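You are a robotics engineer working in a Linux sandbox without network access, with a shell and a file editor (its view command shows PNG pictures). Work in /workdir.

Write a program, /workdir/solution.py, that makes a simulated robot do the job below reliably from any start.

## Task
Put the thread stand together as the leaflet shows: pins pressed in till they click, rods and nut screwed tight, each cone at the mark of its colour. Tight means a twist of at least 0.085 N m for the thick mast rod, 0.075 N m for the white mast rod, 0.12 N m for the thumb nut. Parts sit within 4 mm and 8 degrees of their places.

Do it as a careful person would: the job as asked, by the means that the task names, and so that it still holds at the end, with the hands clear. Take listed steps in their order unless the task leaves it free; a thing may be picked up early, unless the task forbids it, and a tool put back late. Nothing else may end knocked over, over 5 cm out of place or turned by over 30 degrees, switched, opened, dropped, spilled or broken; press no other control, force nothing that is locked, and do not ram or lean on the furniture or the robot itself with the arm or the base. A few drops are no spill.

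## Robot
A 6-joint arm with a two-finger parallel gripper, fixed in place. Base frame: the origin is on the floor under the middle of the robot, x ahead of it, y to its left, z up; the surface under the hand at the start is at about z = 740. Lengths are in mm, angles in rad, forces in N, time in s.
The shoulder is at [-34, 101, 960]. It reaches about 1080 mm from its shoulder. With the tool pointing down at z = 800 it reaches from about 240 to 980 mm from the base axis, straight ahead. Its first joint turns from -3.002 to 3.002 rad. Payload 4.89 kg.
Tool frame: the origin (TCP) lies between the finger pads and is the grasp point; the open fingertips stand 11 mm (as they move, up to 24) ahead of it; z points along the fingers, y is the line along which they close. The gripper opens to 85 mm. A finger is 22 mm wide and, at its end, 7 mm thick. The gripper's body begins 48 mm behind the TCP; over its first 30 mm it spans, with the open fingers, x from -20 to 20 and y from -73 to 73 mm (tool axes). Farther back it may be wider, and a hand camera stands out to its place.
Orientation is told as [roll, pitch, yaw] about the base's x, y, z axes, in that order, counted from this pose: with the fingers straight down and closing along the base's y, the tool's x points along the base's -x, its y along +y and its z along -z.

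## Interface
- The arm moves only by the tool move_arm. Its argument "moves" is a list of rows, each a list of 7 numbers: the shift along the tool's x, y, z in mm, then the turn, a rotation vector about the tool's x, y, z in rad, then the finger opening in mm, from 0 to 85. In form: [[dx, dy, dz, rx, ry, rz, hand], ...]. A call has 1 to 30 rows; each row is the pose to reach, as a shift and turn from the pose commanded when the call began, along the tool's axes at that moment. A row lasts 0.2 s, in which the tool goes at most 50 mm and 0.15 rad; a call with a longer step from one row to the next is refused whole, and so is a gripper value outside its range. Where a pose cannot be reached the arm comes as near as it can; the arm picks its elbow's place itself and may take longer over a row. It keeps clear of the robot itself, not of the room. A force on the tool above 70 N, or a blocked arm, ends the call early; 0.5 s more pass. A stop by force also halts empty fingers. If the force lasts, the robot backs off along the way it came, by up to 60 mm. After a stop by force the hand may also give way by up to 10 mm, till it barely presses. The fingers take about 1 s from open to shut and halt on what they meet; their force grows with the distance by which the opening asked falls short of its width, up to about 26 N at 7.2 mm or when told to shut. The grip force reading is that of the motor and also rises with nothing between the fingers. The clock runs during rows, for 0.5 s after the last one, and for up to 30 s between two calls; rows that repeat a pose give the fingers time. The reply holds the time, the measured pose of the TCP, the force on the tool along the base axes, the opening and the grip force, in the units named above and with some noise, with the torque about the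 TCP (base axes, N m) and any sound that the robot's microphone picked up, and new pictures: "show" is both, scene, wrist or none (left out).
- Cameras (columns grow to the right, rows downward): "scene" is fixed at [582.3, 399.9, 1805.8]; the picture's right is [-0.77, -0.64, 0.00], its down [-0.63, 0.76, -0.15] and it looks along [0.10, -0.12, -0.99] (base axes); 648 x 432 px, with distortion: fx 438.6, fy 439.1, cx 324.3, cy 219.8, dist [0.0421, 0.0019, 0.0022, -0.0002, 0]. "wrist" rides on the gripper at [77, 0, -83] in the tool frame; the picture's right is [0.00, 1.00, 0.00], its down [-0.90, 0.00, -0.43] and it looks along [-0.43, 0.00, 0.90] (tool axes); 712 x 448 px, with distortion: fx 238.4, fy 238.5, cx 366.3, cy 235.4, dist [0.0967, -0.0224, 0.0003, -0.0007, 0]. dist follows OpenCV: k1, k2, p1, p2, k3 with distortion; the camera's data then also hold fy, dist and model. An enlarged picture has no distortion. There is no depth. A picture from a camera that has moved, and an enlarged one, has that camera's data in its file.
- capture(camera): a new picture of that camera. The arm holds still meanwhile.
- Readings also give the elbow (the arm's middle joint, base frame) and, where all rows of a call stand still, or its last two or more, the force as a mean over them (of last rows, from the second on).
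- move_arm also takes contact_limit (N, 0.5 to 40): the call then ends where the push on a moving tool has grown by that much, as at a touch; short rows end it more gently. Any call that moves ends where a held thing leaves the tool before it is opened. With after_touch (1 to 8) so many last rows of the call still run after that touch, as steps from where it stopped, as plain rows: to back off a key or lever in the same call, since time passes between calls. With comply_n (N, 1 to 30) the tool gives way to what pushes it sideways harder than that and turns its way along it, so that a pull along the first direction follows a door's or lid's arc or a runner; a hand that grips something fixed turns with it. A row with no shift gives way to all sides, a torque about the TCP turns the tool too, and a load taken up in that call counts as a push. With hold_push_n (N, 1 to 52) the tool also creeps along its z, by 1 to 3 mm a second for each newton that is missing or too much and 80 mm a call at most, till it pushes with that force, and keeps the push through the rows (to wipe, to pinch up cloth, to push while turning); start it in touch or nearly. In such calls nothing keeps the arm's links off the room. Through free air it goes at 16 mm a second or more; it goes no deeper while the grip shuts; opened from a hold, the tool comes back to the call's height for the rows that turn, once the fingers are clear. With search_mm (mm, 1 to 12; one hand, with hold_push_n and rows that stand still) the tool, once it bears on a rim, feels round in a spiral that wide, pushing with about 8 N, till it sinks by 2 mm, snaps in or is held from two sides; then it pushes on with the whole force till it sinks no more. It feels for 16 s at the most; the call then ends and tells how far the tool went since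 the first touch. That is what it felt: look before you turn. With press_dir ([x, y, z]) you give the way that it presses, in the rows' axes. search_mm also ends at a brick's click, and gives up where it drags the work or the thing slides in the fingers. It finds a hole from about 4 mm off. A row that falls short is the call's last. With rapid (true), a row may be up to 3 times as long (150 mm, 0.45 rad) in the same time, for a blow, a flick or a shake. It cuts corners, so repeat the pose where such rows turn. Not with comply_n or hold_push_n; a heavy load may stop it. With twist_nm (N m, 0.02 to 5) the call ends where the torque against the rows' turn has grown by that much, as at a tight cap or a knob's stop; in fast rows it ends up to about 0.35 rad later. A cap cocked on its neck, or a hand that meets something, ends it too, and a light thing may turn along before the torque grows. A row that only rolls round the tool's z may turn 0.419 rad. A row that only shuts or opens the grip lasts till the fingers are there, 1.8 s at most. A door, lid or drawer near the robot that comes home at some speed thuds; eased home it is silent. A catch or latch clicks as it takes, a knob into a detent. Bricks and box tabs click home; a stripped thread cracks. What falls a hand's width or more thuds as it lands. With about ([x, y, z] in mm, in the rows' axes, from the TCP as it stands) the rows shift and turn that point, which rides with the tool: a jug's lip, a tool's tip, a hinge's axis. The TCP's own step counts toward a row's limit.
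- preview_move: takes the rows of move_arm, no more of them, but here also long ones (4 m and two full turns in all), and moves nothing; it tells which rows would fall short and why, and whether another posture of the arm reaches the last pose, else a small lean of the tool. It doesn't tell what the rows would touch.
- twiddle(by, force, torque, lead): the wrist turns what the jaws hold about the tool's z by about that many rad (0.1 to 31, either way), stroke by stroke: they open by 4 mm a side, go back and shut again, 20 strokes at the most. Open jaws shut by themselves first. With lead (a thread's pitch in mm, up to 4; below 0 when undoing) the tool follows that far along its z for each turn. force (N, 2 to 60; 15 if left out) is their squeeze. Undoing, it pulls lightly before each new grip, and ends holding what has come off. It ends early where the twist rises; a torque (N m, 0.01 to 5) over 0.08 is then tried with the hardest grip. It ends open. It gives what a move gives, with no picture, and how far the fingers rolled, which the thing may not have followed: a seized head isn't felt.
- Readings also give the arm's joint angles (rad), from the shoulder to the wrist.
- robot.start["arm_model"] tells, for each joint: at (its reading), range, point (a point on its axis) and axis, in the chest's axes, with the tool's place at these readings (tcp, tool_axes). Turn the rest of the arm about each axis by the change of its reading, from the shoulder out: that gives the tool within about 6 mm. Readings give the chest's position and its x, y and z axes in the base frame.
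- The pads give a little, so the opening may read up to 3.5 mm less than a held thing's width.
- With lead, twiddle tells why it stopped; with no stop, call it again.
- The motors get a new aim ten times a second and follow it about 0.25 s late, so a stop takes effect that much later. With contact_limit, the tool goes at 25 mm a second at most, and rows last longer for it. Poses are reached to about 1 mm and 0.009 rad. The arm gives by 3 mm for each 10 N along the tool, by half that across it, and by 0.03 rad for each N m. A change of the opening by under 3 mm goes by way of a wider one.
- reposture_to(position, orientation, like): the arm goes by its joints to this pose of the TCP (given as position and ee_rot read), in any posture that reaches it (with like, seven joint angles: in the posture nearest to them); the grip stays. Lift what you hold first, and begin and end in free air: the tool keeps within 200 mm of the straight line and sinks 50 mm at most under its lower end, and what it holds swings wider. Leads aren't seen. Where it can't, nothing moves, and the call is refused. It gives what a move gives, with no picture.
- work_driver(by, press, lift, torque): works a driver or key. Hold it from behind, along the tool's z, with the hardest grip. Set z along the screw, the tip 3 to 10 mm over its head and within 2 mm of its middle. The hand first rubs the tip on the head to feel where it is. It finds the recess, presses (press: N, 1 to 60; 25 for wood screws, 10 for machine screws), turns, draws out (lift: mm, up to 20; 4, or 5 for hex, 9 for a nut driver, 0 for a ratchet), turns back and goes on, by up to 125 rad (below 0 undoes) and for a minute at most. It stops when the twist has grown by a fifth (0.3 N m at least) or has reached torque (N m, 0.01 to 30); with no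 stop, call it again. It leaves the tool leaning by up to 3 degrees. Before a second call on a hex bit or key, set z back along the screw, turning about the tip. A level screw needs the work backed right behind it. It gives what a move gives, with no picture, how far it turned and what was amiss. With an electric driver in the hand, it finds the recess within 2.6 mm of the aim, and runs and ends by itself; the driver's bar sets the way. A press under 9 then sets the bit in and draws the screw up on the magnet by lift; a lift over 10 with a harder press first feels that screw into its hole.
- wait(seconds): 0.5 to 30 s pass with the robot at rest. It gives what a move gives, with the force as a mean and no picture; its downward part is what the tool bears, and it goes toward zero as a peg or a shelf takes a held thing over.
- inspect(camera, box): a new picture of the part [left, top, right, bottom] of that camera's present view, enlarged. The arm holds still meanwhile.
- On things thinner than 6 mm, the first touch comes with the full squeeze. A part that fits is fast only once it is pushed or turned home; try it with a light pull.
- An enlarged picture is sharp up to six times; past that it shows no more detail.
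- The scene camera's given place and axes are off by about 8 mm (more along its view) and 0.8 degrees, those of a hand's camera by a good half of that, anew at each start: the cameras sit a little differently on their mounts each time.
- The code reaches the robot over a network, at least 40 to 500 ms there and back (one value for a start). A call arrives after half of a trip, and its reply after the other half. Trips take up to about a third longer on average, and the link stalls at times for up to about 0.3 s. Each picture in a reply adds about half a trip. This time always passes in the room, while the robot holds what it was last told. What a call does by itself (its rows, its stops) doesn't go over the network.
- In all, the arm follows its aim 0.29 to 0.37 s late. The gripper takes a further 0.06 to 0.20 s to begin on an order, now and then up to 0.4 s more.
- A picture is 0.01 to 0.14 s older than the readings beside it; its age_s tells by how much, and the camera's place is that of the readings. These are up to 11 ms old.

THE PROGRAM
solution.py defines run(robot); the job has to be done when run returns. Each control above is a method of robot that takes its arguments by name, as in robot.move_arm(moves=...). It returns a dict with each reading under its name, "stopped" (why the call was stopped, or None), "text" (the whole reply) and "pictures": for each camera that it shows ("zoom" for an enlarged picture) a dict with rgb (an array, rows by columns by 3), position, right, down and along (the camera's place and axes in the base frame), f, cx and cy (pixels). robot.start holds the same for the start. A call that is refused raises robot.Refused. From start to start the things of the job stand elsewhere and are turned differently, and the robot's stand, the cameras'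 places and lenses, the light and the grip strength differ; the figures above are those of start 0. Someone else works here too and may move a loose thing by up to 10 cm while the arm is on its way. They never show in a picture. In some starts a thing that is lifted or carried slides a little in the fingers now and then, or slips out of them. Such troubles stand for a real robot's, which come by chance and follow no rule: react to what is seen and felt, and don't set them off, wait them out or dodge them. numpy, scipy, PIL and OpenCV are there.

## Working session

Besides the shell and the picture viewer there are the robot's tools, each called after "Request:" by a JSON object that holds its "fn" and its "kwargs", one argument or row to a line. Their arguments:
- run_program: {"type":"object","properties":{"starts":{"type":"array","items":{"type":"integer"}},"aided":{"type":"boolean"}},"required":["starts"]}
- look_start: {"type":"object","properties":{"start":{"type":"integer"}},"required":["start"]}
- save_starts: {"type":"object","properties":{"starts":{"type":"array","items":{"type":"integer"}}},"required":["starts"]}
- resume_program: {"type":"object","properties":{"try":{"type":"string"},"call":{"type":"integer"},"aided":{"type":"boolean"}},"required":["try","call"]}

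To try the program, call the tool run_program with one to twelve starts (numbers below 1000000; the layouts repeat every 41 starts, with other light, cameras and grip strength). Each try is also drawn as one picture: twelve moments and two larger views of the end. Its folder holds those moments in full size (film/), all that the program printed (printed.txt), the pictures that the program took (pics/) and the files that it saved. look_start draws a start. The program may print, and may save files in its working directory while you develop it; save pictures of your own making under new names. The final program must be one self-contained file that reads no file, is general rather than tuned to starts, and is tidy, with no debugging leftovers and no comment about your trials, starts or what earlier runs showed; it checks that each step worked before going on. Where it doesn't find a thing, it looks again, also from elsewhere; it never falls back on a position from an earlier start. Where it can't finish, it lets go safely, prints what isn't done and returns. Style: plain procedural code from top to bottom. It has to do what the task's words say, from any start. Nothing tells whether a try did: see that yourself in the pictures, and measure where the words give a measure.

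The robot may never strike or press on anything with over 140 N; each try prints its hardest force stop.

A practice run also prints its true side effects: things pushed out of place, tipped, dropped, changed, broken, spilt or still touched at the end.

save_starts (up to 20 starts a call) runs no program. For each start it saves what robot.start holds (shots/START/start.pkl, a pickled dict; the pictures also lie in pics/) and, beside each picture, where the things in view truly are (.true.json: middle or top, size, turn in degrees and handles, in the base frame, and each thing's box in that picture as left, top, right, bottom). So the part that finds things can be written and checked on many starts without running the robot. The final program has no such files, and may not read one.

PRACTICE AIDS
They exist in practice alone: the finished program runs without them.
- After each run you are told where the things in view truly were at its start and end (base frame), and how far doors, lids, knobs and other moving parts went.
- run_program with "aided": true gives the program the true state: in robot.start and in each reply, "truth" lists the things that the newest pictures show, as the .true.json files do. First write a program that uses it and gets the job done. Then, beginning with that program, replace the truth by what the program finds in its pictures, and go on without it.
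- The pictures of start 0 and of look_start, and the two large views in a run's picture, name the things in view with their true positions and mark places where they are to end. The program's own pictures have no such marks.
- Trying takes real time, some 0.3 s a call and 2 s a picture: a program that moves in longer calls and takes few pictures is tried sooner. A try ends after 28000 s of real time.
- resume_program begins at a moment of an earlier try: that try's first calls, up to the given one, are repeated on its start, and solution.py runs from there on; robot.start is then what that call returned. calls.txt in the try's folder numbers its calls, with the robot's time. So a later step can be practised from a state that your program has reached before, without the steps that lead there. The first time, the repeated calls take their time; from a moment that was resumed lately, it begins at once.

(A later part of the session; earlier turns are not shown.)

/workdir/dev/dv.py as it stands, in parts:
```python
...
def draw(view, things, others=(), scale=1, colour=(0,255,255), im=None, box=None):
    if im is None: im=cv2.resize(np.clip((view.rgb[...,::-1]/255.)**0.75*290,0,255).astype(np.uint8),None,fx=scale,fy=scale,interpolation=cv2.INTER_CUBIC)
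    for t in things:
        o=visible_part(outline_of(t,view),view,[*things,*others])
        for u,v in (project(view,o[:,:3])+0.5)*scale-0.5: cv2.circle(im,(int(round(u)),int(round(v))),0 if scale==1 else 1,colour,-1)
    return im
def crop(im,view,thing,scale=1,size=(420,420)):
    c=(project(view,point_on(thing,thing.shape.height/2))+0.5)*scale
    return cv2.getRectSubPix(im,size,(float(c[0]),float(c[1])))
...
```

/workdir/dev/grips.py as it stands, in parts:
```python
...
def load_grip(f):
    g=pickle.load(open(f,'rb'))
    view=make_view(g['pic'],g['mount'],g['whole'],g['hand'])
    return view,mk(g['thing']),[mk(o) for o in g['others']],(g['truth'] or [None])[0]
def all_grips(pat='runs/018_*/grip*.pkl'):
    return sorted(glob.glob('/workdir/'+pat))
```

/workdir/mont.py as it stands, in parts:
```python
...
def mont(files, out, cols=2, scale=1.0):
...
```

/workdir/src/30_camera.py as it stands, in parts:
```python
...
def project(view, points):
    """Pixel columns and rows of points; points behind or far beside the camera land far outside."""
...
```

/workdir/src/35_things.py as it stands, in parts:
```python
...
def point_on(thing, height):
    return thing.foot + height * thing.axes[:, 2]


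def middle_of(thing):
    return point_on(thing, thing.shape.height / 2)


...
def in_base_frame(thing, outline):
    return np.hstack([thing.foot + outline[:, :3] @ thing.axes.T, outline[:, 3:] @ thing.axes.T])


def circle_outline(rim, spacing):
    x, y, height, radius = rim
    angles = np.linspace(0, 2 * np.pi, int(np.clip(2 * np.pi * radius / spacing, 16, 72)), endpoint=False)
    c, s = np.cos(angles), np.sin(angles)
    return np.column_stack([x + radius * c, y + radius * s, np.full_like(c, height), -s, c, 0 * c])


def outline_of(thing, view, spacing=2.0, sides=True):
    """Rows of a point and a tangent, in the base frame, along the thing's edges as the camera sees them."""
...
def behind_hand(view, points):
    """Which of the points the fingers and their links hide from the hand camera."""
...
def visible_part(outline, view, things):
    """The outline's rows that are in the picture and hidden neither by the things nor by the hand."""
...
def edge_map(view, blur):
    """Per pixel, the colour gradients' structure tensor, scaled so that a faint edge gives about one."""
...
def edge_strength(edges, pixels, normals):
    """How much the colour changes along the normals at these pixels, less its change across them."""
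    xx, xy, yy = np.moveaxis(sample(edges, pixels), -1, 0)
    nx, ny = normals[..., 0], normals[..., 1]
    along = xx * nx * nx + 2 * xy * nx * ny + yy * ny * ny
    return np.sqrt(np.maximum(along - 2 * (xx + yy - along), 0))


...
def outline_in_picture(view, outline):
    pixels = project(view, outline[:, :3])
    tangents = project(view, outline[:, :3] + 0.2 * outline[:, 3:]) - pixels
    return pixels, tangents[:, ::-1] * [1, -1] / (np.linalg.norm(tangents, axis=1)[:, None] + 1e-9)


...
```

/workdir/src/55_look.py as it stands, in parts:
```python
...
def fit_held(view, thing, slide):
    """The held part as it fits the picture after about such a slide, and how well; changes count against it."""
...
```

```bash
cd /workdir && cat summ.py tr.sh pic.py dev/dv.py dev/grips.py dev/t_g3.py dev/t_g4.py dev/t_g2.py; ls runs dev shots
```

```text
"""summ.py RUN [startS] [-a]: one line for each step that was not plain"""
import sys,glob,re
pat=f"runs/{sys.argv[1]}_"+(sys.argv[2] if len(sys.argv)>2 and sys.argv[2][0]=='s' else '*')
def num(s): return [float(x) for x in re.findall(r'-?\d+\.?\d*',s)]
for d in sorted(glob.glob(pat),key=lambda x:int(x.split('start')[1])):
    print('==',d[5:]); cur=None; out=[]
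    for l in open(d+'/trace.txt'):
        m=re.match(r'\[(\d+)\] +(.*)',l)
        if not m: out.append(['TB '+l.rstrip()[:150],True]); continue
        n,t=m.groups()
        if t.startswith('> do_step'): cur=[f"{n} {t[10:]}:",False]; out.append(cur); touches=0
        if cur is None:
            if t.startswith('!'): out.append([f"{n} {t[:100]}",True])
            continue
        if t.startswith('< touch_down'): cur[0]+=f" {num(t)[0]:.1f}"; touches+=1; cur[1]|=touches>2
        elif t.startswith('INHAND'):
            mv=num(t.split('moved')[1].split('lean')[0]); e=num(t.split('true-est')[1]) if 'true-est' in t else None
            if 'UNSEEN' in t or max(map(abs,mv))>2.5 or (e and max(map(abs,e[:3]))>2):
                cur[0]+=f" [{'UNSEEN ' if 'UNSEEN' in t else ''}p{t.split()[2]} mv{mv[0]},{mv[2]} lean{num(t.split('lean')[1])[0]}"+(f" err{e[0]},{e[2]} tilt{e[3]:.0f}]" if e else ']'); cur[1]=True
        elif t.startswith('RIM') and num(t.split('q=')[1])[0]<0.5: cur[0]+=f" rimq{num(t.split('q=')[1])[0]}"; cur[1]=True
        elif re.match(r'< (start_thread|press_held_pin|slide_down) False',t): cur[0]+='F'; cur[1]=True
        elif t.startswith('> press_with'): cur[0]+=' tips'; cur[1]=True
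        elif t.startswith('> search'): cur[0]+=' search'; cur[1]=True
        elif t.startswith('> put_on'): cur[0]+=f' putdown@{n}'; cur[1]=True
        elif t.startswith('! do_step'): cur[0]+=f" !{n} {t[10:70]}"; cur[1]=True
        elif t.startswith('DROP') or t.startswith('NOTE'): cur[0]+=' '+t[:170]; cur[1]=True
        elif t.startswith('< mean_twist') and '-t' in sys.argv: cur[0]+=f" T{num(t)[0]:.2f}"; cur[1]=True
    for s,odd in out:
        if odd or '-a' in sys.argv: print('  ',s[:420])
#!/bin/bash
# tr.sh RUN_startS FROM TO [grep-v pattern]
d=/workdir/runs/$1; [ -d "$d" ] || d=$(ls -d /workdir/runs/$1_* | head -1)
awk -v a=${2:-0} -v b=${3:-9999} '{n=substr($1,2)+0} n>=a && n<=b' $d/trace.txt | grep -v "\. wait\|> choose_\|> travel\|> mean_tw\|> take_aim\|> locate_st\|> refresh\|< choose_\|${4:-zzzz}" | sed "s/{'contact_limit': \([0-9.]*\)}/L\1/; s/stopped in row \([0-9]*\): the force on the tool changed.*/TOUCH r\1/; s/ t=[0-9.]*//; s/ Tz=[-0-9.]*//; s/, / /g; s/tool-frame //; s/ tyaw=.*//; s/\. move/m/; s/  */ /g" | cut -c1-150
import glob,sys
from mont import mont
d=sys.argv[1]; d=d if '_' in d else sorted(glob.glob(f'runs/{d}_*'))[0].split('/')[1]
f=[x for x in sorted(glob.glob(f'runs/{d}/pics/*.png'),key=lambda x:int(x.split('/')[-1].split('_')[0])) if not x.split('/')[-1].startswith('000')]
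import cv2,numpy as np
ims=[]
for i in sys.argv[2:]:
    im=cv2.imread(f[int(i)-1]); im=np.clip((im/255.)**0.75*280,0,255).astype(np.uint8); cv2.putText(im,i,(5,20),0,0.7,(0,255,255),2); ims.append(im)
mont(ims,'tmp/a.png',2 if len(ims)<=4 else 3,1.0 if len(ims)<=4 else 0.75)
"""dev helper: exec the source pieces"""
import glob, pickle, json, sys, os, time
sys.path.insert(0,'/workdir')
for f in sorted(glob.glob('/workdir/src/*.py')):
    exec(compile(open(f).read(), f, 'exec'))
make_thing=Thing
np.set_printoptions(precision=2, suppress=True, linewidth=170)
from mont import mont
def load_pic(path):
    c=json.load(open(path[:-4]+'.json'))
    for k in ('position','right','down','along'): c[k]=np.array(c[k],float)
    c['rgb']=cv2.imread(path)[...,::-1].copy(); return c
def draw(view, things, others=(), scale=1, colour=(0,255,255), im=None, box=None):
    if im is None: im=cv2.resize(np.clip((view.rgb[...,::-1]/255.)**0.75*290,0,255).astype(np.uint8),None,fx=scale,fy=scale,interpolation=cv2.INTER_CUBIC)
    for t in things:
        o=visible_part(outline_of(t,view),view,[*things,*others])
        for u,v in (project(view,o[:,:3])+0.5)*scale-0.5: cv2.circle(im,(int(round(u)),int(round(v))),0 if scale==1 else 1,colour,-1)
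    return im
def crop(im,view,thing,scale=1,size=(420,420)):
    c=(project(view,point_on(thing,thing.shape.height/2))+0.5)*scale
    return cv2.getRectSubPix(im,size,(float(c[0]),float(c[1])))
KIND={'thread stand base':'base','cone holder':'holder','thread guide ring':'ring','spool pin':'pin','thick mast rod':'thick rod','white mast rod':'white rod','thumb nut':'nut','pin block':'rack'}
def true_things(truth):
    out=[]
    for t in truth:
        k=KIND.get(t['name'],'cone' if t['name'].endswith('thread cone') else None)
        if k is None: continue
        yaw=np.radians(t['yaw']+{'base':210,'rack':90}.get(k,0))
        out.append(Thing(k,[*t['centre'][:2],t['foot_top_z'][0]],turned(yaw),t['name'].split()[0] if k=='cone' else None))
    return out
exec(open('/workdir/dev/dv.py').read())
def mk(d):
    t=Thing(d['kind'],d['foot'],d['axes'],d['colour'],d['place']); return t
def load_grip(f):
    g=pickle.load(open(f,'rb'))
    view=make_view(g['pic'],g['mount'],g['whole'],g['hand'])
    return view,mk(g['thing']),[mk(o) for o in g['others']],(g['truth'] or [None])[0]
def all_grips(pat='runs/018_*/grip*.pkl'):
    return sorted(glob.glob('/workdir/'+pat))
exec(open('/workdir/dev/grips.py').read())
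import collections
rng=np.random.default_rng(0)
res=collections.defaultdict(list)
for f in all_grips(sys.argv[1] if len(sys.argv)>1 else 'runs/018_*/grip*.pkl'):
    v,t0,o,tr=load_grip(f)
    if tr is None or len(res[t0.kind,0])>=12: continue
    tcp,axes,_=v.hand
    true_mid=np.array(tr['centre'])
    for k in range(2):
        t=copy(t0)
        if k:
            t.foot=t.foot+(true_mid-point_on(t,t.shape.height/2))@axes*[1,0,1]@axes.T
            piv=tcp+12*axes[:,2]; R=Rotation.from_rotvec(rng.uniform(-.08,.08)*axes[:,1]).as_matrix()
            t.foot=piv+R@(t.foot-piv)+axes@[rng.uniform(-3,3),0,rng.uniform(-14,-3)]; t.axes=R@t.axes
        q,r=max([fit_held(v,t,s) for s in (None,-10,-5,0,5,10,15,20,25)],key=lambda x:x[0])
        e=(true_mid-middle_of(r))@axes
        res[t0.kind,k].append(f"{q:.2f}({e[0]:.1f},{e[2]:.1f},{np.degrees(np.arccos(min(1,r.axes[2,2])))-tr['tilt']:.0f})")
for k in res: print(k,' '.join(res[k]))
exec(open('/workdir/dev/grips.py').read())
import collections
by=collections.defaultdict(list)
for f in all_grips():
    v,t,o,tr=load_grip(f); by[t.kind].append(f)
ims=[]
for k,h,idx in (('pin',70,(0,4,9,14)),('thick rod',85,(0,1,3,4)),('thick rod',97,(0,1,3,4)),('white rod',75,(1,2)),('white rod',96,(1,2))):
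  for i in idx:
    v,t,o,tr=load_grip(by[k][i]); tcp,ax,_=v.hand
    if k=='white rod': t.foot+=np.array(tr['centre'])-point_on(t,t.shape.height/2)
    half=6 if h in(70,96,97) else 12
    c=point_on(t,h); ticks=np.linspace(-half,half,340)
    P=c+ticks[None,:,None]*ax[:,1]-ticks[:,None,None]*ax[:,0]
    im=sample(v.rgb[...,::-1].copy(),project(v,P)); im=np.clip((im/255.)**0.6*340,0,255).astype(np.uint8)
    for x in range(-half,half+1):
        u=int((x+half)/2/half*339); cv2.line(im,(u,166),(u,174 if x%2 else 182),(0,255,255),1)
    ims.append(im)
mont(ims,'tmp/a.png',4)
exec(open('/workdir/dev/grips.py').read())
import collections
by=collections.defaultdict(list)
for f in all_grips():
    v,t,o,tr=load_grip(f); by[t.kind].append(f)
ims=[]
for k,i in (('holder',0),('holder',-1),('cone',0),('white rod',-1),('ring',0),('thick rod',1)):
    f=by[k][i]
    v,t,o,tr=load_grip(f)
    if tr: t.foot+=np.array(tr['centre'])-point_on(t,t.shape.height/2)
    ax=v.hand[1]
    q=fit_things(v,[t],[[*2*ax[:,0],0,0,0],[*1.5*ax[:,1],0,0,0]],o); print(k,q)
    sc={'holder':2,'cone':1.5,'ring':2}.get(k,2)
    im=draw(v,[t],o,sc)
    ims.append(crop(im,v,t,sc,(480,560)))
mont(ims,'tmp/a.png',3)
import json
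sizes=collections.defaultdict(set)
for f in glob.glob('shots/*/pics/*scene.true.json'):
    d=json.load(open(f)); d=d if isinstance(d,list) else d.get('things',d)
    for t in d: sizes[t['name']].add(tuple(t.get('size',())))
print({k:v for k,v in sizes.items() if k in KIND or 'cone' in k})
dev:
cal0.py
collect1.py
collect2.py
dv.py
e1.py
e10.py
e11.py
e2.py
e3.py
e4.py
e5.py
e6.py
e7.py
e8.py
e9.py
grips.py
lib0.py
mkdata.py
room.py
t_cal.py
t_col.py
t_g1.py
t_g2.py
t_g3.py
t_g4.py
t_hand.py
t_ov.py
t_parts.py
t_prof.py
t_r2.py
t_ring.py
t_sur.py
trace.py

runs:
001_start0
003_start0
004_start0
005_start0
006_start0
007_start0
008_start0
009_start0
010_start0
010_start3
011_start3
012_start3
013_start1
013_start12
013_start13
013_start17
013_start19
013_start2
013_start5
013_start6
013_start7
013_start8
014_start14
014_start6
015_start0
016_start0
017_start1
018_start1
018_start2
018_start3
018_start4
019_start2
019_start4
019_start5
019_start6

shots:
0
1
10
11
12
13
14
15
16
17
18
19
2
3
4
5
6
7
8
9
```

View /workdir/start0/pics/000_scene.png

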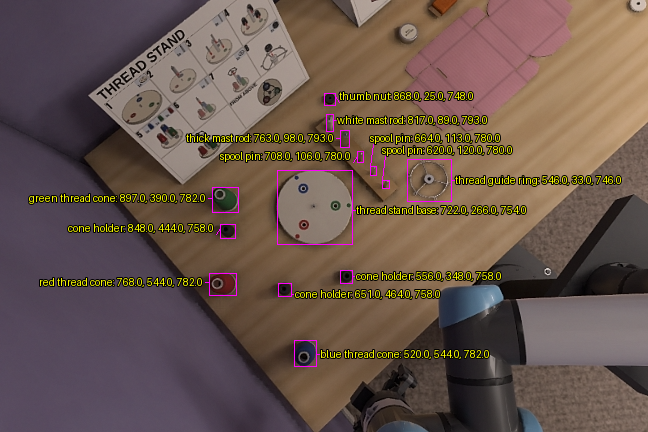

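```bash
cd /workdir && cat > dev/t_g5.py <<'EOF'
exec(open('/workdir/dev/grips.py').read())
kind=sys.argv[1]; ims=[]; lim=int(sys.argv[3]) if len(sys.argv)>3 else 9
for f in all_grips(sys.argv[2] if len(sys.argv)>2 else 'runs/019_*/grip*.pkl'):
    v,t,o,tr=load_grip(f)
    if t.kind!=kind or tr is None: continue
    tcp,axes,_=v.hand
    fits=[fit_held(v,t,s) for s in (None,-10,-5,0,5,10,15,20,25)]
    q,r=max(fits,key=lambda x:x[0])
    e=(np.array(tr['centre'])-middle_of(r))@axes; e0=(np.array(tr['centre'])-middle_of(t))@axes
    print(f[-28:],[round(x[0],2) for x in fits],'prior err',e0,'err',e,tr['tilt'])
    if np.abs(e).max()>2 and len(ims)<lim:
        sc=2
        im=draw(v,[fits[0][1]],(),sc,(0,255,0)); im=draw(v,[r],(),sc,(0,0,255),im)
        ims.append(crop(im,v,t,sc,(400,620)))
if ims: mont(ims,'tmp/a.png',4)
EOF
python3 dev/t_g5.py pin 'runs/019_*/grip*.pkl' 4
```

```text
/runs/019_start2/grip025.pkl [np.float64(0.89), np.float64(0.49), np.float64(0.46), np.float64(0.84), np.float64(0.75), np.float64(0.26), np.float64(0.36), np.float64(0.27), np.float64(0.31)] prior err [0.71 0.1  0.15] err [1.35 0.63 0.15] 0
/runs/019_start2/grip030.pkl [np.float64(0.53), np.float64(0.42), np.float64(0.37), np.float64(0.65), np.float64(0.66), np.float64(0.7), np.float64(0.59), np.float64(0.36), np.float64(0.4)] prior err [ 0.25 -0.18 15.45] err [-0.34 -0.28  5.28] 0
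/runs/019_start2/grip035.pkl [np.float64(0.92), np.float64(0.68), np.float64(0.81), np.float64(0.87), np.float64(0.86), np.float64(0.27), np.float64(0.33), np.float64(0.45), np.float64(0.4)] prior err [0.3  0.38 0.95] err [ 0.9  -0.04  0.95] 0
/runs/019_start4/grip025.pkl [np.float64(0.98), np.float64(0.68), np.float64(0.86), np.float64(0.92), np.float64(0.85), np.float64(0.81), np.float64(0.41), np.float64(0.31), np.float64(0.15)] prior err [-0.47  0.11 -0.32] err [ 0.04  0.39 -0.32] 0
/runs/019_start4/grip030.pkl [np.float64(0.88), np.float64(0.58), np.float64(0.76), np.float64(0.84), np.float64(0.79), np.float64(0.67), np.float64(0.3), np.float64(0.36), np.float64(0.27)] prior err [-1.07  0.07  1.27] err [-1.83  0.    1.27] 0
/runs/019_start4/grip035.pkl [np.float64(0.96), np.float64(0.56), np.float64(0.82), np.float64(0.91), np.float64(0.83), np.float64(0.68), np.float64(0.44), np.float64(0.38), np.float64(0.25)] prior err [-1.1  -0.28  0.07] err [-0.92 -0.21  0.07] 0
/runs/019_start5/grip025.pkl [np.float64(0.94), np.float64(0.53), np.float64(0.78), np.float64(0.89), np.float64(0.86), np.float64(0.57), np.float64(0.43), np.float64(0.29), np.float64(0.19)] prior err [0.41 0.24 0.86] err [0.34 0.47 0.86] 0
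/runs/019_start5/grip030.pkl [np.float64(0.55), np.float64(0.56), np.float64(0.67), np.float64(0.61), np.float64(0.84), np.float64(0.54), np.float64(0.52), np.float64(0.29), np.float64(0.14)] prior err [ 0.37 -0.32  1.06] err [ 3.11 -0.12 -3.01] 0
/runs/019_start5/grip035.pkl [np.float64(0.92), np.float64(0.58), np.float64(0.78), np.float64(0.87), np.float64(0.89), np.float64(0.47), np.float64(0.43), np.float64(0.28), np.float64(0.23)] prior err [ 0.68 -0.4   0.66] err [ 0.04 -0.41  0.66] 0
/runs/019_start6/grip025.pkl [np.float64(0.86), np.float64(0.5), np.float64(0.53), np.float64(0.83), np.float64(0.77), np.float64(0.38), np.float64(0.2), np.float64(0.15), np.float64(0.28)] prior err [ 0.02 -0.25 -0.64] err [-0.28  0.55 -0.64] 0
/runs/019_start6/grip030.pkl [np.float64(0.84), np.float64(0.55), np.float64(0.75), np.float64(0.79), np.float64(0.72), np.float64(0.31), np.float64(0.32), np.float64(0.3), np.float64(0.2)] prior err [ 0.1  -0.07 -0.74] err [ 0.77  0.8  -0.74] 0
/runs/019_start6/grip035.pkl [np.float64(0.49), np.float64(0.43), np.float64(0.35), np.float64(0.48), np.float64(0.75), np.float64(0.38), np.float64(0.18), np.float64(0.07), np.float64(0.2)] prior err [0.09 0.2  0.16] err [ 2.67  1.08 -4.05] 0
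/runs/019_start6/grip037.pkl [np.float64(0.25), np.float64(0.38), np.float64(0.39), np.float64(0.36), np.float64(0.34), np.float64(0.29), np.float64(0.31), np.float64(0.23), np.float64(0.27)] prior err [ 4.26 -0.12 -8.28] err [13.37 -0.68 -3.69] 31
/runs/019_start6/grip039.pkl [np.float64(0.49), np.float64(0.3), np.float64(0.47), np.float64(0.4), np.float64(0.32), np.float64(0.11), np.float64(0.11), np.float64(0.08), np.float64(0.11)] prior err [14.38 -0.13 -3.98] err [14.87 -0.35 -3.96] 49
/runs/019_start6/grip040.pkl [np.float64(0.49), np.float64(0.31), np.float64(0.26), np.float64(0.32), np.float64(0.29), np.float64(0.07), np.float64(0.15), np.float64(0.01), np.float64(-0.09)] prior err [15.36  0.37 -1.55] err [13.07 -0.07 -1.66] 51
```

View /workdir/tmp/a.png

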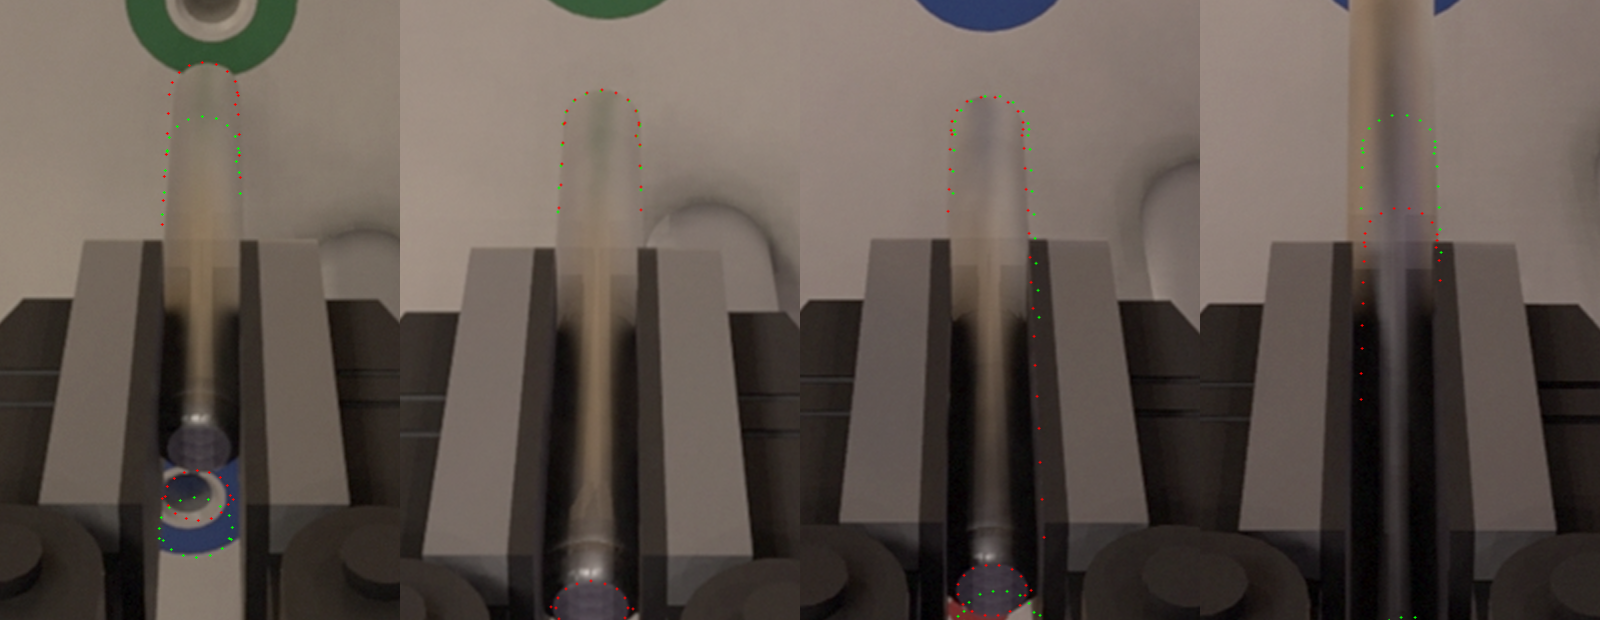

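```bash
cd /workdir && cat > dev/t_g6.py <<'EOF'
exec(open('/workdir/dev/grips.py').read())
ims=[]
for f in sys.argv[1:]:
    v,t,o,tr=load_grip('runs/'+f+'.pkl')
    tcp,axes,_=v.hand
    t.foot=t.foot+(np.array(tr['centre'])-middle_of(t))@axes*[1,0,1]@axes.T
    sc=2
    im=np.clip((v.rgb[...,::-1]/255.)**0.6*340,0,255).astype(np.uint8); im=cv2.resize(im,None,fx=sc,fy=sc,interpolation=cv2.INTER_CUBIC)
    o=visible_part(outline_of(t,v,1.0,False),v,[t])
    for u,w in (project(v,o[:,:3])+0.5)*sc-0.5: cv2.circle(im,(int(round(u)),int(round(w))),1,(0,255,255),-1)
    c=(project(v,point_on(t,t.shape.height/2))+0.5)*sc
    ims.append(im[:, int(c[0])-130:int(c[0])+130]); print(v.rgb.shape,v.focal, (t.foot-tcp)@axes)
mont(ims,'tmp/a.png',6)
EOF
python3 dev/t_g6.py 019_start5/grip025 019_start5/grip030 019_start5/grip035 019_start6/grip030 019_start6/grip035 019_start4/grip030
```

```text
(449, 712, 3) [802. 802.] [ 0.13 -0.   63.4 ]
(449, 712, 3) [808.1 808.1] [ 0.51  0.   64.  ]
(449, 712, 3) [804.5 804.5] [ 0.26 -0.   63.8 ]
(449, 712, 3) [815.1 815.1] [-0.12 -0.   62.8 ]
(449, 712, 3) [807.7 807.7] [ 0.32 -0.   63.  ]
(449, 712, 3) [760. 760.] [-1.91  0.   64.5 ]
```

View /workdir/tmp/a.png

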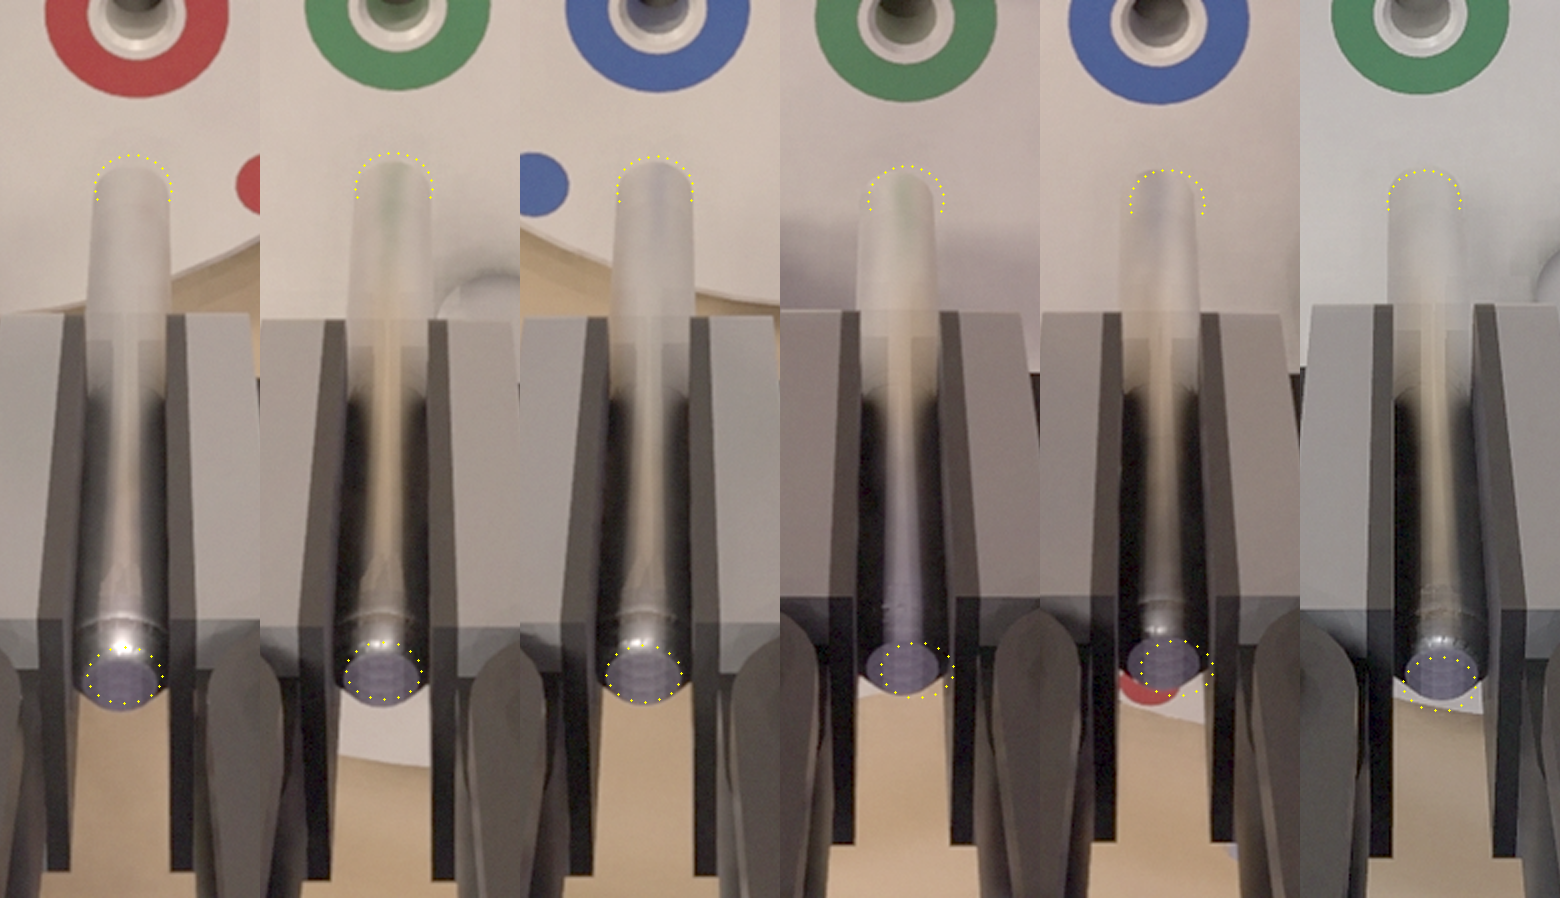

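```bash
cd /workdir && cat > dev/t_g7.py <<'EOF'
exec(open('/workdir/dev/grips.py').read())
ims=[]
for f in all_grips('runs/019_*/grip*.pkl'):
    v,t,o,tr=load_grip(f)
    if t.kind!='nut': continue
    tcp,axes,_=v.hand
    print(f, (np.array(tr['centre'])-middle_of(t))@axes, tr)
    sc=1.25
    im=np.clip((v.rgb[...,::-1]/255.)**0.45*380,0,255).astype(np.uint8); im=cv2.resize(im,None,fx=sc,fy=sc,interpolation=cv2.INTER_CUBIC)
    o=visible_part(outline_of(t,v,1.0,False),v,[t])
    for u,w in (project(v,o[:,:3])+0.5)*sc-0.5: cv2.circle(im,(int(round(u)),int(round(w))),1,(0,255,255),-1)
    c=(project(v,point_on(t,t.shape.height/2))+0.5)*sc
    ims.append(im[:, int(c[0])-250:int(c[0])+250]); print(v.rgb.shape,v.focal, (t.foot-tcp)@axes)
mont(ims,'tmp/a.png',3)
EOF
python3 dev/t_g7.py
```

```text
/workdir/runs/019_start2/grip099.pkl [ 0.12 -0.    0.05] {'name': 'thumb nut', 'centre': [315.0, 641.0, 996.0], 'size': [27.0, 27.0, 16.0], 'yaw': -48.0, 'tilt': 1, 'foot_top_z': [987.0, 1004.0]}
(449, 712, 3) [815.4 815.4] [ 0.95 -0.   27.15]
/workdir/runs/019_start4/grip101.pkl [-0.66 -0.07 -0.32] {'name': 'thumb nut', 'centre': [682.0, 369.0, 993.0], 'size': [27.0, 27.0, 16.0], 'yaw': -5.0, 'tilt': 1, 'foot_top_z': [985.0, 1001.0]}
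(449, 712, 3) [950.6 950.6] [-1.1   0.   26.33]
/workdir/runs/019_start5/grip094.pkl [-0.46  0.01  0.06] {'name': 'thumb nut', 'centre': [718.0, 283.0, 995.0], 'size': [27.0, 27.0, 16.0], 'yaw': 16.0, 'tilt': 0, 'foot_top_z': [987.0, 1003.0]}
(449, 712, 3) [940.2 940.2] [ 0.49  0.   27.54]
```

View /workdir/tmp/a.png

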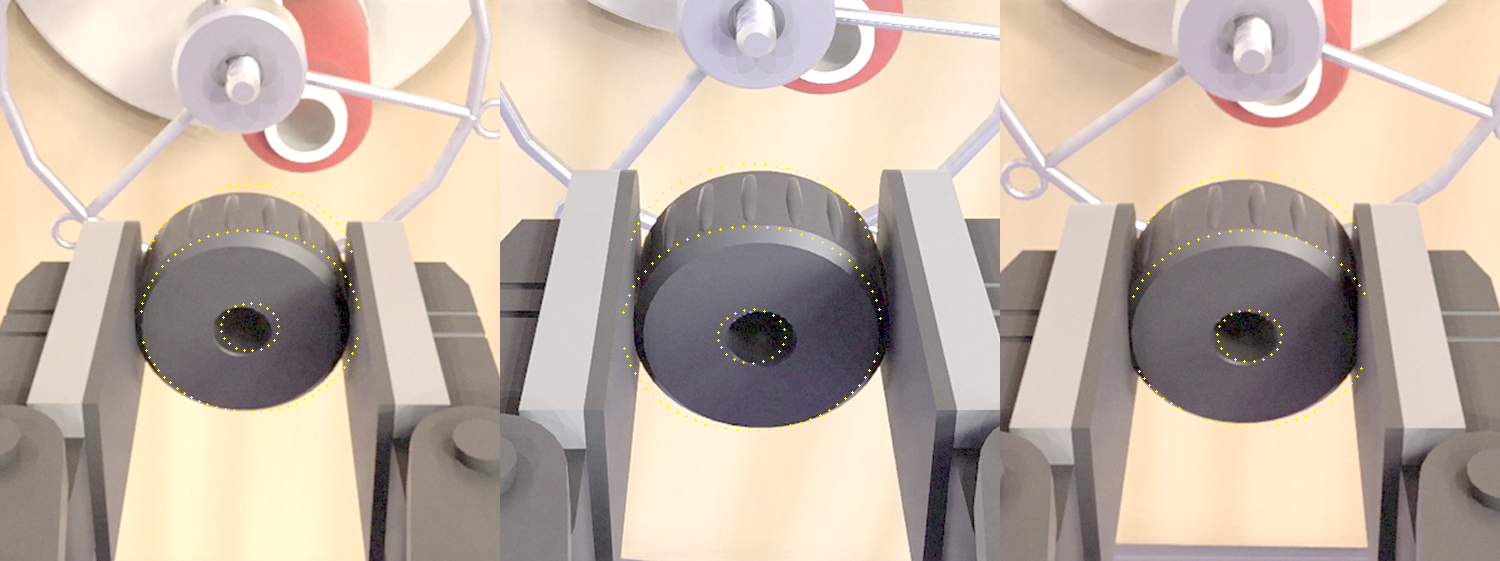

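```bash
cd /workdir && cat > dev/t_rad.py <<'EOF'
"""fit radius of single rims, holding depth at the prior"""
exec(open('/workdir/dev/grips.py').read())
kind=sys.argv[1]; rims=eval(sys.argv[2]); n=0
for f in all_grips('runs/01[89]_*/grip*.pkl'):
    v,t,o,tr=load_grip(f)
    if t.kind!=kind or tr is None or tr['tilt']>3: continue
    tcp,axes,_=v.hand
    e=(np.array(tr['centre'])-middle_of(t))@axes
    if np.abs(e).max()>1.3: continue
    n+=1
    if n>10: break
    row=[]
    for h,r0 in rims:
        best=[]
        vis=None
        for r in np.arange(r0-0.8,r0+0.8,0.05):
            ol=in_base_frame(t,circle_outline((0,0,h,r),0.4))
            px,nm=outline_in_picture(v,ol)
            keep=~behind_hand(v,ol[:,:3])
            if h<t.shape.height/2: keep&=((ol[:,:3]-t.foot)@axes[:,0])>0.2*r
            sh=np.stack(np.meshgrid(np.arange(-10,10.1,0.5),np.arange(-10,10.1,0.5)),-1).reshape(-1,1,2)
            s=edge_strength(edge_map(v,1.0),px[keep]+sh,nm[keep]); s=(s/(s+3)).mean(axis=1)
            best.append((s.max(),r,*sh[np.argmax(s),0]))
        b=max(best); row.append(f"h{h}: r={b[1]:.2f} s={b[0]:.2f} sh=({b[2]:.1f},{b[3]:.1f})")
    print(f[-22:],' | '.join(row))
EOF
python3 dev/t_rad.py nut '[(16,11.3),(16,3.2),(14.5,12.5),(6,12.5)]'; python3 dev/t_rad.py pin '[(70,2.5),(1.5,4)]';  python3 dev/t_rad.py 'thick rod' '[(97,2.0),(85,8.4),(0.6,9)]'; python3 dev/t_rad.py holder '[(36,9.45),(36,5.9),(34.3,4.35),(0.5,15.65)]'
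```

```text
019_start2/grip099.pkl h16: r=11.80 s=0.69 sh=(-7.0,4.0) | h16: r=3.35 s=0.78 sh=(-6.0,2.5) | h14.5: r=11.90 s=0.69 sh=(-7.0,10.0) | h6: r=12.80 s=0.84 sh=(-6.0,0.0)
019_start4/grip101.pkl h16: r=11.80 s=0.71 sh=(7.0,2.5) | h16: r=3.40 s=0.74 sh=(8.0,1.5) | h14.5: r=11.85 s=0.70 sh=(7.5,10.0) | h6: r=12.80 s=0.88 sh=(7.5,-2.0)
019_start5/grip094.pkl h16: r=11.85 s=0.70 sh=(-4.0,3.0) | h16: r=3.35 s=0.73 sh=(-4.0,0.5) | h14.5: r=11.95 s=0.69 sh=(-4.0,10.0) | h6: r=12.90 s=0.84 sh=(-5.5,-1.0)
018_start1/grip027.pkl h70: r=2.45 s=0.66 sh=(2.0,-2.5) | h1.5: r=3.75 s=0.56 sh=(1.5,-1.0)
018_start1/grip033.pkl h70: r=2.40 s=0.65 sh=(6.5,2.0) | h1.5: r=3.70 s=0.52 sh=(4.5,1.5)
018_start1/grip035.pkl h70: r=2.40 s=0.62 sh=(6.5,5.5) | h1.5: r=3.85 s=0.52 sh=(4.0,-1.5)
018_start1/grip037.pkl h70: r=2.30 s=0.63 sh=(8.5,4.0) | h1.5: r=3.75 s=0.52 sh=(5.0,0.0)
018_start1/grip043.pkl h70: r=2.40 s=0.63 sh=(6.5,0.0) | h1.5: r=4.00 s=0.54 sh=(4.0,1.5)
018_start1/grip045.pkl h70: r=2.40 s=0.63 sh=(7.0,0.0) | h1.5: r=3.90 s=0.55 sh=(4.5,0.0)
018_start2/grip025.pkl h70: r=2.40 s=0.68 sh=(5.0,-1.5) | h1.5: r=3.65 s=0.57 sh=(4.5,-2.0)
018_start2/grip030.pkl h70: r=2.45 s=0.64 sh=(3.0,0.0) | h1.5: r=3.20 s=0.56 sh=(3.0,-2.0)
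018_start2/grip032.pkl h70: r=2.40 s=0.62 sh=(0.0,-1.5) | h1.5: r=3.75 s=0.57 sh=(1.0,1.5)
018_start2/grip037.pkl h70: r=2.40 s=0.64 sh=(2.0,2.5) | h1.5: r=3.90 s=0.62 sh=(2.0,2.5)
018_start2/grip017.pkl h97: r=1.80 s=0.64 sh=(-3.0,3.0) | h85: r=8.20 s=0.61 sh=(-3.5,2.0) | h0.6: r=9.25 s=0.43 sh=(-1.5,3.0)
018_start2/grip018.pkl h97: r=1.80 s=0.64 sh=(-5.0,2.5) | h85: r=8.25 s=0.61 sh=(-5.0,2.5) | h0.6: r=9.20 s=0.41 sh=(-2.0,2.5)
018_start3/grip016.pkl h97: r=1.70 s=0.66 sh=(-5.0,0.5) | h85: r=8.25 s=0.67 sh=(-4.0,0.5) | h0.6: r=9.00 s=0.59 sh=(-0.5,0.0)
018_start4/grip019.pkl h97: r=1.75 s=0.69 sh=(4.0,-0.5) | h85: r=8.25 s=0.67 sh=(4.0,0.0) | h0.6: r=8.95 s=0.60 sh=(3.5,1.0)
018_start4/grip020.pkl h97: r=1.90 s=0.80 sh=(-2.5,7.5) | h85: r=8.20 s=0.66 sh=(-3.0,7.0) | h0.6: r=9.05 s=0.60 sh=(-2.0,3.0)
019_start2/grip017.pkl h97: r=1.80 s=0.64 sh=(-5.0,3.0) | h85: r=8.25 s=0.63 sh=(-5.5,2.5) | h0.6: r=9.20 s=0.38 sh=(-2.5,2.5)
019_start4/grip019.pkl h97: r=1.80 s=0.69 sh=(7.0,1.5) | h85: r=8.35 s=0.67 sh=(6.5,1.5) | h0.6: r=9.10 s=0.52 sh=(4.5,1.5)
019_start5/grip019.pkl h97: r=1.80 s=0.64 sh=(-6.5,-4.0) | h85: r=8.30 s=0.65 sh=(-5.0,-3.5) | h0.6: r=9.00 s=0.52 sh=(-2.0,-1.0)
019_start6/grip019.pkl h97: r=1.80 s=0.66 sh=(-1.5,-4.0) | h85: r=8.25 s=0.63 sh=(-1.5,-4.5) | h0.6: r=9.20 s=0.34 sh=(1.0,-2.0)
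018_start1/grip051.pkl h36: r=9.40 s=0.68 sh=(4.5,-4.5) | h36: r=5.75 s=0.54 sh=(4.0,-2.5) | h34.3: r=4.40 s=0.73 sh=(4.0,-3.0) | h0.5: r=15.60 s=0.82 sh=(3.5,-2.0)
018_start2/grip045.pkl h36: r=9.45 s=0.71 sh=(-5.0,-1.0) | h36: r=5.85 s=0.57 sh=(-4.5,-0.5) | h34.3: r=4.45 s=0.75 sh=(-4.5,-0.5) | h0.5: r=16.05 s=0.81 sh=(-2.5,3.5)
018_start2/grip061.pkl h36: r=9.40 s=0.71 sh=(1.5,-2.5) | h36: r=5.95 s=0.57 sh=(1.5,-2.0) | h34.3: r=4.45 s=0.77 sh=(1.5,-2.0) | h0.5: r=15.45 s=0.83 sh=(2.0,-0.5)
018_start3/grip040.pkl h36: r=9.45 s=0.71 sh=(-7.0,2.0) | h36: r=5.75 s=0.56 sh=(-6.5,3.5) | h34.3: r=4.35 s=0.74 sh=(-7.0,3.0) | h0.5: r=15.45 s=0.84 sh=(-4.5,3.0)
018_start3/grip046.pkl h36: r=9.35 s=0.73 sh=(-5.0,0.5) | h36: r=5.85 s=0.58 sh=(-5.5,1.5) | h34.3: r=4.45 s=0.77 sh=(-5.0,2.0) | h0.5: r=14.95 s=0.85 sh=(-3.0,0.0)
018_start3/grip047.pkl h36: r=9.40 s=0.72 sh=(-7.0,1.0) | h36: r=5.80 s=0.55 sh=(-7.0,1.5) | h34.3: r=4.45 s=0.77 sh=(-6.5,1.5) | h0.5: r=14.90 s=0.85 sh=(-4.5,-0.5)
018_start3/grip055.pkl h36: r=9.45 s=0.72 sh=(-4.0,-3.5) | h36: r=5.90 s=0.65 sh=(-4.0,-3.0) | h34.3: r=4.40 s=0.76 sh=(-3.0,-2.0) | h0.5: r=15.20 s=0.87 sh=(-0.5,-2.0)
018_start3/grip064.pkl h36: r=9.50 s=0.72 sh=(-8.5,0.0) | h36: r=5.90 s=0.55 sh=(-8.5,0.5) | h34.3: r=4.45 s=0.75 sh=(-8.0,1.0) | h0.5: r=15.45 s=0.85 sh=(-4.5,-1.5)
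019_start2/grip053.pkl h36: r=9.45 s=0.71 sh=(2.0,-1.0) | h36: r=5.85 s=0.57 sh=(1.5,0.0) | h34.3: r=4.45 s=0.76 sh=(2.0,-0.5) | h0.5: r=15.50 s=0.84 sh=(2.5,0.0)
019_start2/grip060.pkl h36: r=9.45 s=0.71 sh=(4.0,0.0) | h36: r=5.90 s=0.57 sh=(3.5,1.0) | h34.3: r=4.45 s=0.77 sh=(3.5,0.5) | h0.5: r=15.35 s=0.83 sh=(3.0,0.0)
```

```bash
cd /workdir && grep -h -B3 -A6 "DROP" runs/018_start3/trace.txt | cut -c1-260 | head -24; grep -h "left the tool" runs/*/trace.txt | cut -c1-250 | head; python3 summ.py 019 start2; grep -c . runs/019_start2/calls.txt; tail -2 runs/019_start2/calls.txt | cut -c1-200
```

```text
[371]       . move 13  t=913.4 p=[755.0, 347.0, 937.1] F=[0.2, 0.2, -0.8] Tz=0.0 w=7.6 stopped in row 13: the held thing left the tool; the commanded pose is now the measured one 
[371]     ! travel the blue cone slipped out of the fingers
[372]     . wait 0 {'seconds': 3} t=917.2 p=[754.4, 347.6, 937.2] F=[0.02, 0.06, -0.14] Tz=-0.01 w=0.0  
[374]     DROP the blue cone slipped out of the fingers tcp [755.  347.  937.1] base [713.4 353.6 739.9] {('blue thread cone', 779.0, 405.0, 778.0, 94)}
[374]   ! seat_part the blue cone slipped out of the fingers
[374] ! do_step the blue cone slipped out of the fingers
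[374] > do_step blue cone
[374]   > pick_up <blue cone unseen [754.5 347.1 870. ] lean0.3>
[374]     > search <blue cone unseen [754.5 347.1 870. ] lean0.3>
[374]       > travel [754.5 347.1 969.9]/0.29/0.00
[371]       . move 13  t=913.4 p=[755.0, 347.0, 937.1] F=[0.2, 0.2, -0.8] Tz=0.0 w=7.6 stopped in row 13: the held thing left the tool; the commanded pose is now the measured one 
[582]         . move 8  t=1287.1 p=[476.5, 170.0, 878.9] F=[-0.1, 0.6, 0.6] Tz=-0.01 w=0.0 stopped in row 1: the held thing left the tool; the commanded pose is now the measured one 
[582]       ! travel the arm stopped: stopped in row 1: the held thing left the tool; the commanded pose is now the measured one
[582]     ! search the arm stopped: stopped in row 1: the held thing left the tool; the commanded pose is now the measured one
[582]   ! pick_up the arm stopped: stopped in row 1: the held thing left the tool; the commanded pose is now the measured one
[582] ! do_step the arm stopped: stopped in row 1: the held thing left the tool; the commanded pose is now the measured one
== 019_start2
   133 pin: [p30 mv0.6,10.2 lean2.9 err-0.3,5.3 tilt0] -1.5 -3.2 -0.2 2.7
   198 holder: !206 the holder is not where it was seen
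   206 holder: search 17.0
   306 green cone: rimq0.0 17.0
   327 blue cone: rimq0.0 18.2
   351 white rod: 1.3 1.5 1.1 1.4 2.1 2.0 -0.3 0.0 2.4F 1.1 5.5
   545 nut: [p99 mv-2.6,3.1 lean1.4 err2.7,-3.0 tilt1] 3.2
774
773 1820.1 s inspect
774 1823.1 s move_arm
```

```bash
cd /workdir && ./tr.sh 019_start2 372 425 "> touch\|> feel" | cut -c1-120 | head -70
```

```text
[372] m 3 p=[317.8 639.6 917.5] F=[-0.5 0.2 -0.8] w=15.9 
[373] m 2 p=[315.9 639.2 918.4] F=[0.0 0.7 -1.3] w=15.9 
[374] m 15 L3 p=[316.0 639.8 913.2] F=[0.5 0.1 0.1] w=15.9 TOUCH r9
[374] < touch_down 1.403 3s
[375] m 3 p=[315.8 640.0 917.6] F=[0.5 -0.5 -0.7] w=15.9 
[376] m 2 p=[317.8 641.3 918.6] F=[0.5 -0.4 0.0] w=15.9 
[377] m 15 L3 p=[317.9 640.2 912.5] F=[-0.4 0.1 -0.3] w=15.9 TOUCH r9
[377] < touch_down 2.097 3s
[378] m 3 p=[318.7 641.0 918.9] F=[-0.6 0.3 -1.4] w=15.9 
[379] m 2 p=[317.7 640.4 918.9] F=[0.6 -0.6 -0.1] w=15.9 
[380] m 15 L3 p=[316.3 640.4 912.6] F=[-0.5 0.3 -1.1] w=15.9 TOUCH r10
[380] < touch_down 1.999 4s
[381] m 3 p=[316.2 641.4 918.6] F=[-0.6 -0.8 0.1] w=15.9 
[382] m 2 p=[314.7 643.0 918.2] F=[0.2 1.1 -1.6] w=15.9 
[383] m 15 L3 p=[314.8 642.1 914.9] F=[-0.6 -0.6 0.2] w=15.9 TOUCH r8
[383] < touch_down -0.301 3s
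[384] m 2 p=[313.9 641.9 919.0] F=[0.3 0.3 -0.8] w=15.9 
[385] m 3 p=[318.9 637.8 918.8] F=[0.4 -0.1 -0.7] w=15.9 
[386] m 15 L3 p=[319.0 636.9 914.9] F=[0.6 -0.1 0.1] w=15.9 TOUCH r8
[386] < touch_down 0.003 3s
[387] m 2 p=[318.8 638.1 918.7] F=[0.3 0.1 0.2] w=15.9 
[388] m 3 p=[315.4 641.4 919.8] F=[-0.2 0.4 -0.7] w=15.9 
[389] m 15 L3 p=[316.0 640.1 912.5] F=[1.5 -0.8 -1.6] w=15.9 TOUCH r9
[389] < touch_down 2.401 3s
[389] > start_thread white rod
[391] m 2 p=[315.9 640.2 912.5] F=[2.6 0.5 -0.6] w=15.9 
[392] m 8 p=[316.3 640.1 913.6] F=[2.3 2.2 2.8] w=15.9 
[394] m 2 p=[316.4 640.4 913.8] F=[0.6 -0.3 0.3] w=15.9 
[395] m 8 p=[317.5 639.8 913.8] F=[3.2 0.0 2.2] w=15.9 
[397] m 2 p=[317.4 639.7 913.8] F=[3.4 -0.5 3.1] w=15.9 
[398] m 8 p=[317.9 638.4 911.9] F=[3.6 -0.2 0.1] w=15.9 
[400] m 2 p=[318.0 638.6 911.8] F=[1.5 -1.1 -1.0] w=15.7 
[401] m 8 p=[317.0 637.9 912.1] F=[2.6 -0.4 -0.9] w=15.7 
[401] > holds_against_pull
[403] m 2 p=[317.0 637.7 912.0] F=[0.8 -0.5 -0.4] w=15.7 
[404] m 5 p=[316.8 638.9 914.0] F=[0.1 -0.93 -0.31] w=15.7 
[405] m 4 p=[316.8 638.8 914.0] F=[0.22 -0.09 0.2] w=15.7 
[406] m 4 p=[316.9 638.8 915.7] F=[0.05 -0.01 -0.42] w=15.7 
[407] m 4 p=[316.9 638.8 915.6] F=[-0.07 -0.09 -0.42] w=15.7 
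[407] < holds_against_pull False 11s
[407] < start_thread False 41s
[408] m 2 p=[317.0 638.8 919.1] F=[0.4 -0.6 -0.2] w=15.7 
[409] m 15 p=[318.5 640.4 919.9] F=[0.6 -0.6 -0.2] w=15.7 
[410] m 15 p=[318.3 640.7 919.5] F=[0.2 -0.4 -0.3] w=15.7 
[411] m 15 L3 p=[318.7 639.7 913.8] F=[-1.5 -0.9 -0.5] w=15.7 TOUCH r7
[411] < touch_down 1.101 6s
[412] m 3 p=[319.1 639.6 920.5] F=[0.6 -1.0 -0.5] w=15.7 
[413] m 2 p=[316.0 637.8 920.0] F=[0.0 -0.3 -0.6] w=15.7 
[414] m 15 L3 p=[316.6 639.4 909.4] F=[2.9 2.8 -3.8] w=15.7 TOUCH r12
[414] < touch_down 5.499 4s
[414] > start_thread white rod
[416] m 2 p=[316.1 639.2 910.7] F=[1.7 -0.1 0.1] w=15.7 
[417] m 8 p=[318.1 639.4 909.1] F=[0.6 2.7 -0.4] w=15.7 
[419] m 2 p=[318.1 639.5 909.1] F=[0.0 -0.7 -3.0] w=15.7 
[420] m 8 p=[318.7 638.7 909.1] F=[-0.3 2.9 -3.9] w=15.7 
[422] m 2 p=[318.8 638.8 909.1] F=[0.5 0.3 -1.5] w=15.7 
[423] m 8 p=[318.6 638.2 908.9] F=[0.0 -5.4 -3.6] w=15.7 
[425] m 2 p=[318.6 638.2 909.0] F=[1.3 -4.5 -2.3] w=15.7 
```

```bash
cd /workdir && grep -l "search_mm\|comply_n\|hold_push" dev/*.py; grep -h "search_mm" dev/*.py | cut -c1-200 | head; grep -h -i "search\|felt\|spiral" runs/00*/printed.txt runs/01[0-6]*/printed.txt | cut -c1-260 | head -20
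```

```text
dev/e2.py
dev/e3.py
dev/lib0.py
    r=call('move_arm',moves=[[0,0,0,0,0,0,0]]*3,hold_push_n=8,search_mm=4); show('search'); sync(); zoom([722,266,770],60)
            r=call('move_arm',moves=[[0,0,0,0,0,0,0]]*3,hold_push_n=25,search_mm=3); show('search'); sync()
[18] search: t=25.2 p=[722.2, 265.6, 829.9] e=[0.001, -0.007, -0.004] F=[0.7, 0.7, 0.8] T=[-0.01, -0.05, -0.03] w=17.9 g=26.2 stop=stopped in row 3: it sank and bears again, or is held from two sides; the commanded pose is now the measured one ['mean force: [0
[46] search: t=261.1 p=[678.5, 232.9, 800.8] e=[-0.061, 0.023, 0.709] F=[0.1, 0.5, -5.7] T=[0.0, 0.03, 0.0] w=7.7 g=25.9 stop=stopped in row 3: it sank and bears again, or is held from two sides; the commanded pose is now the measured one ['mean force: [-1.01,
```

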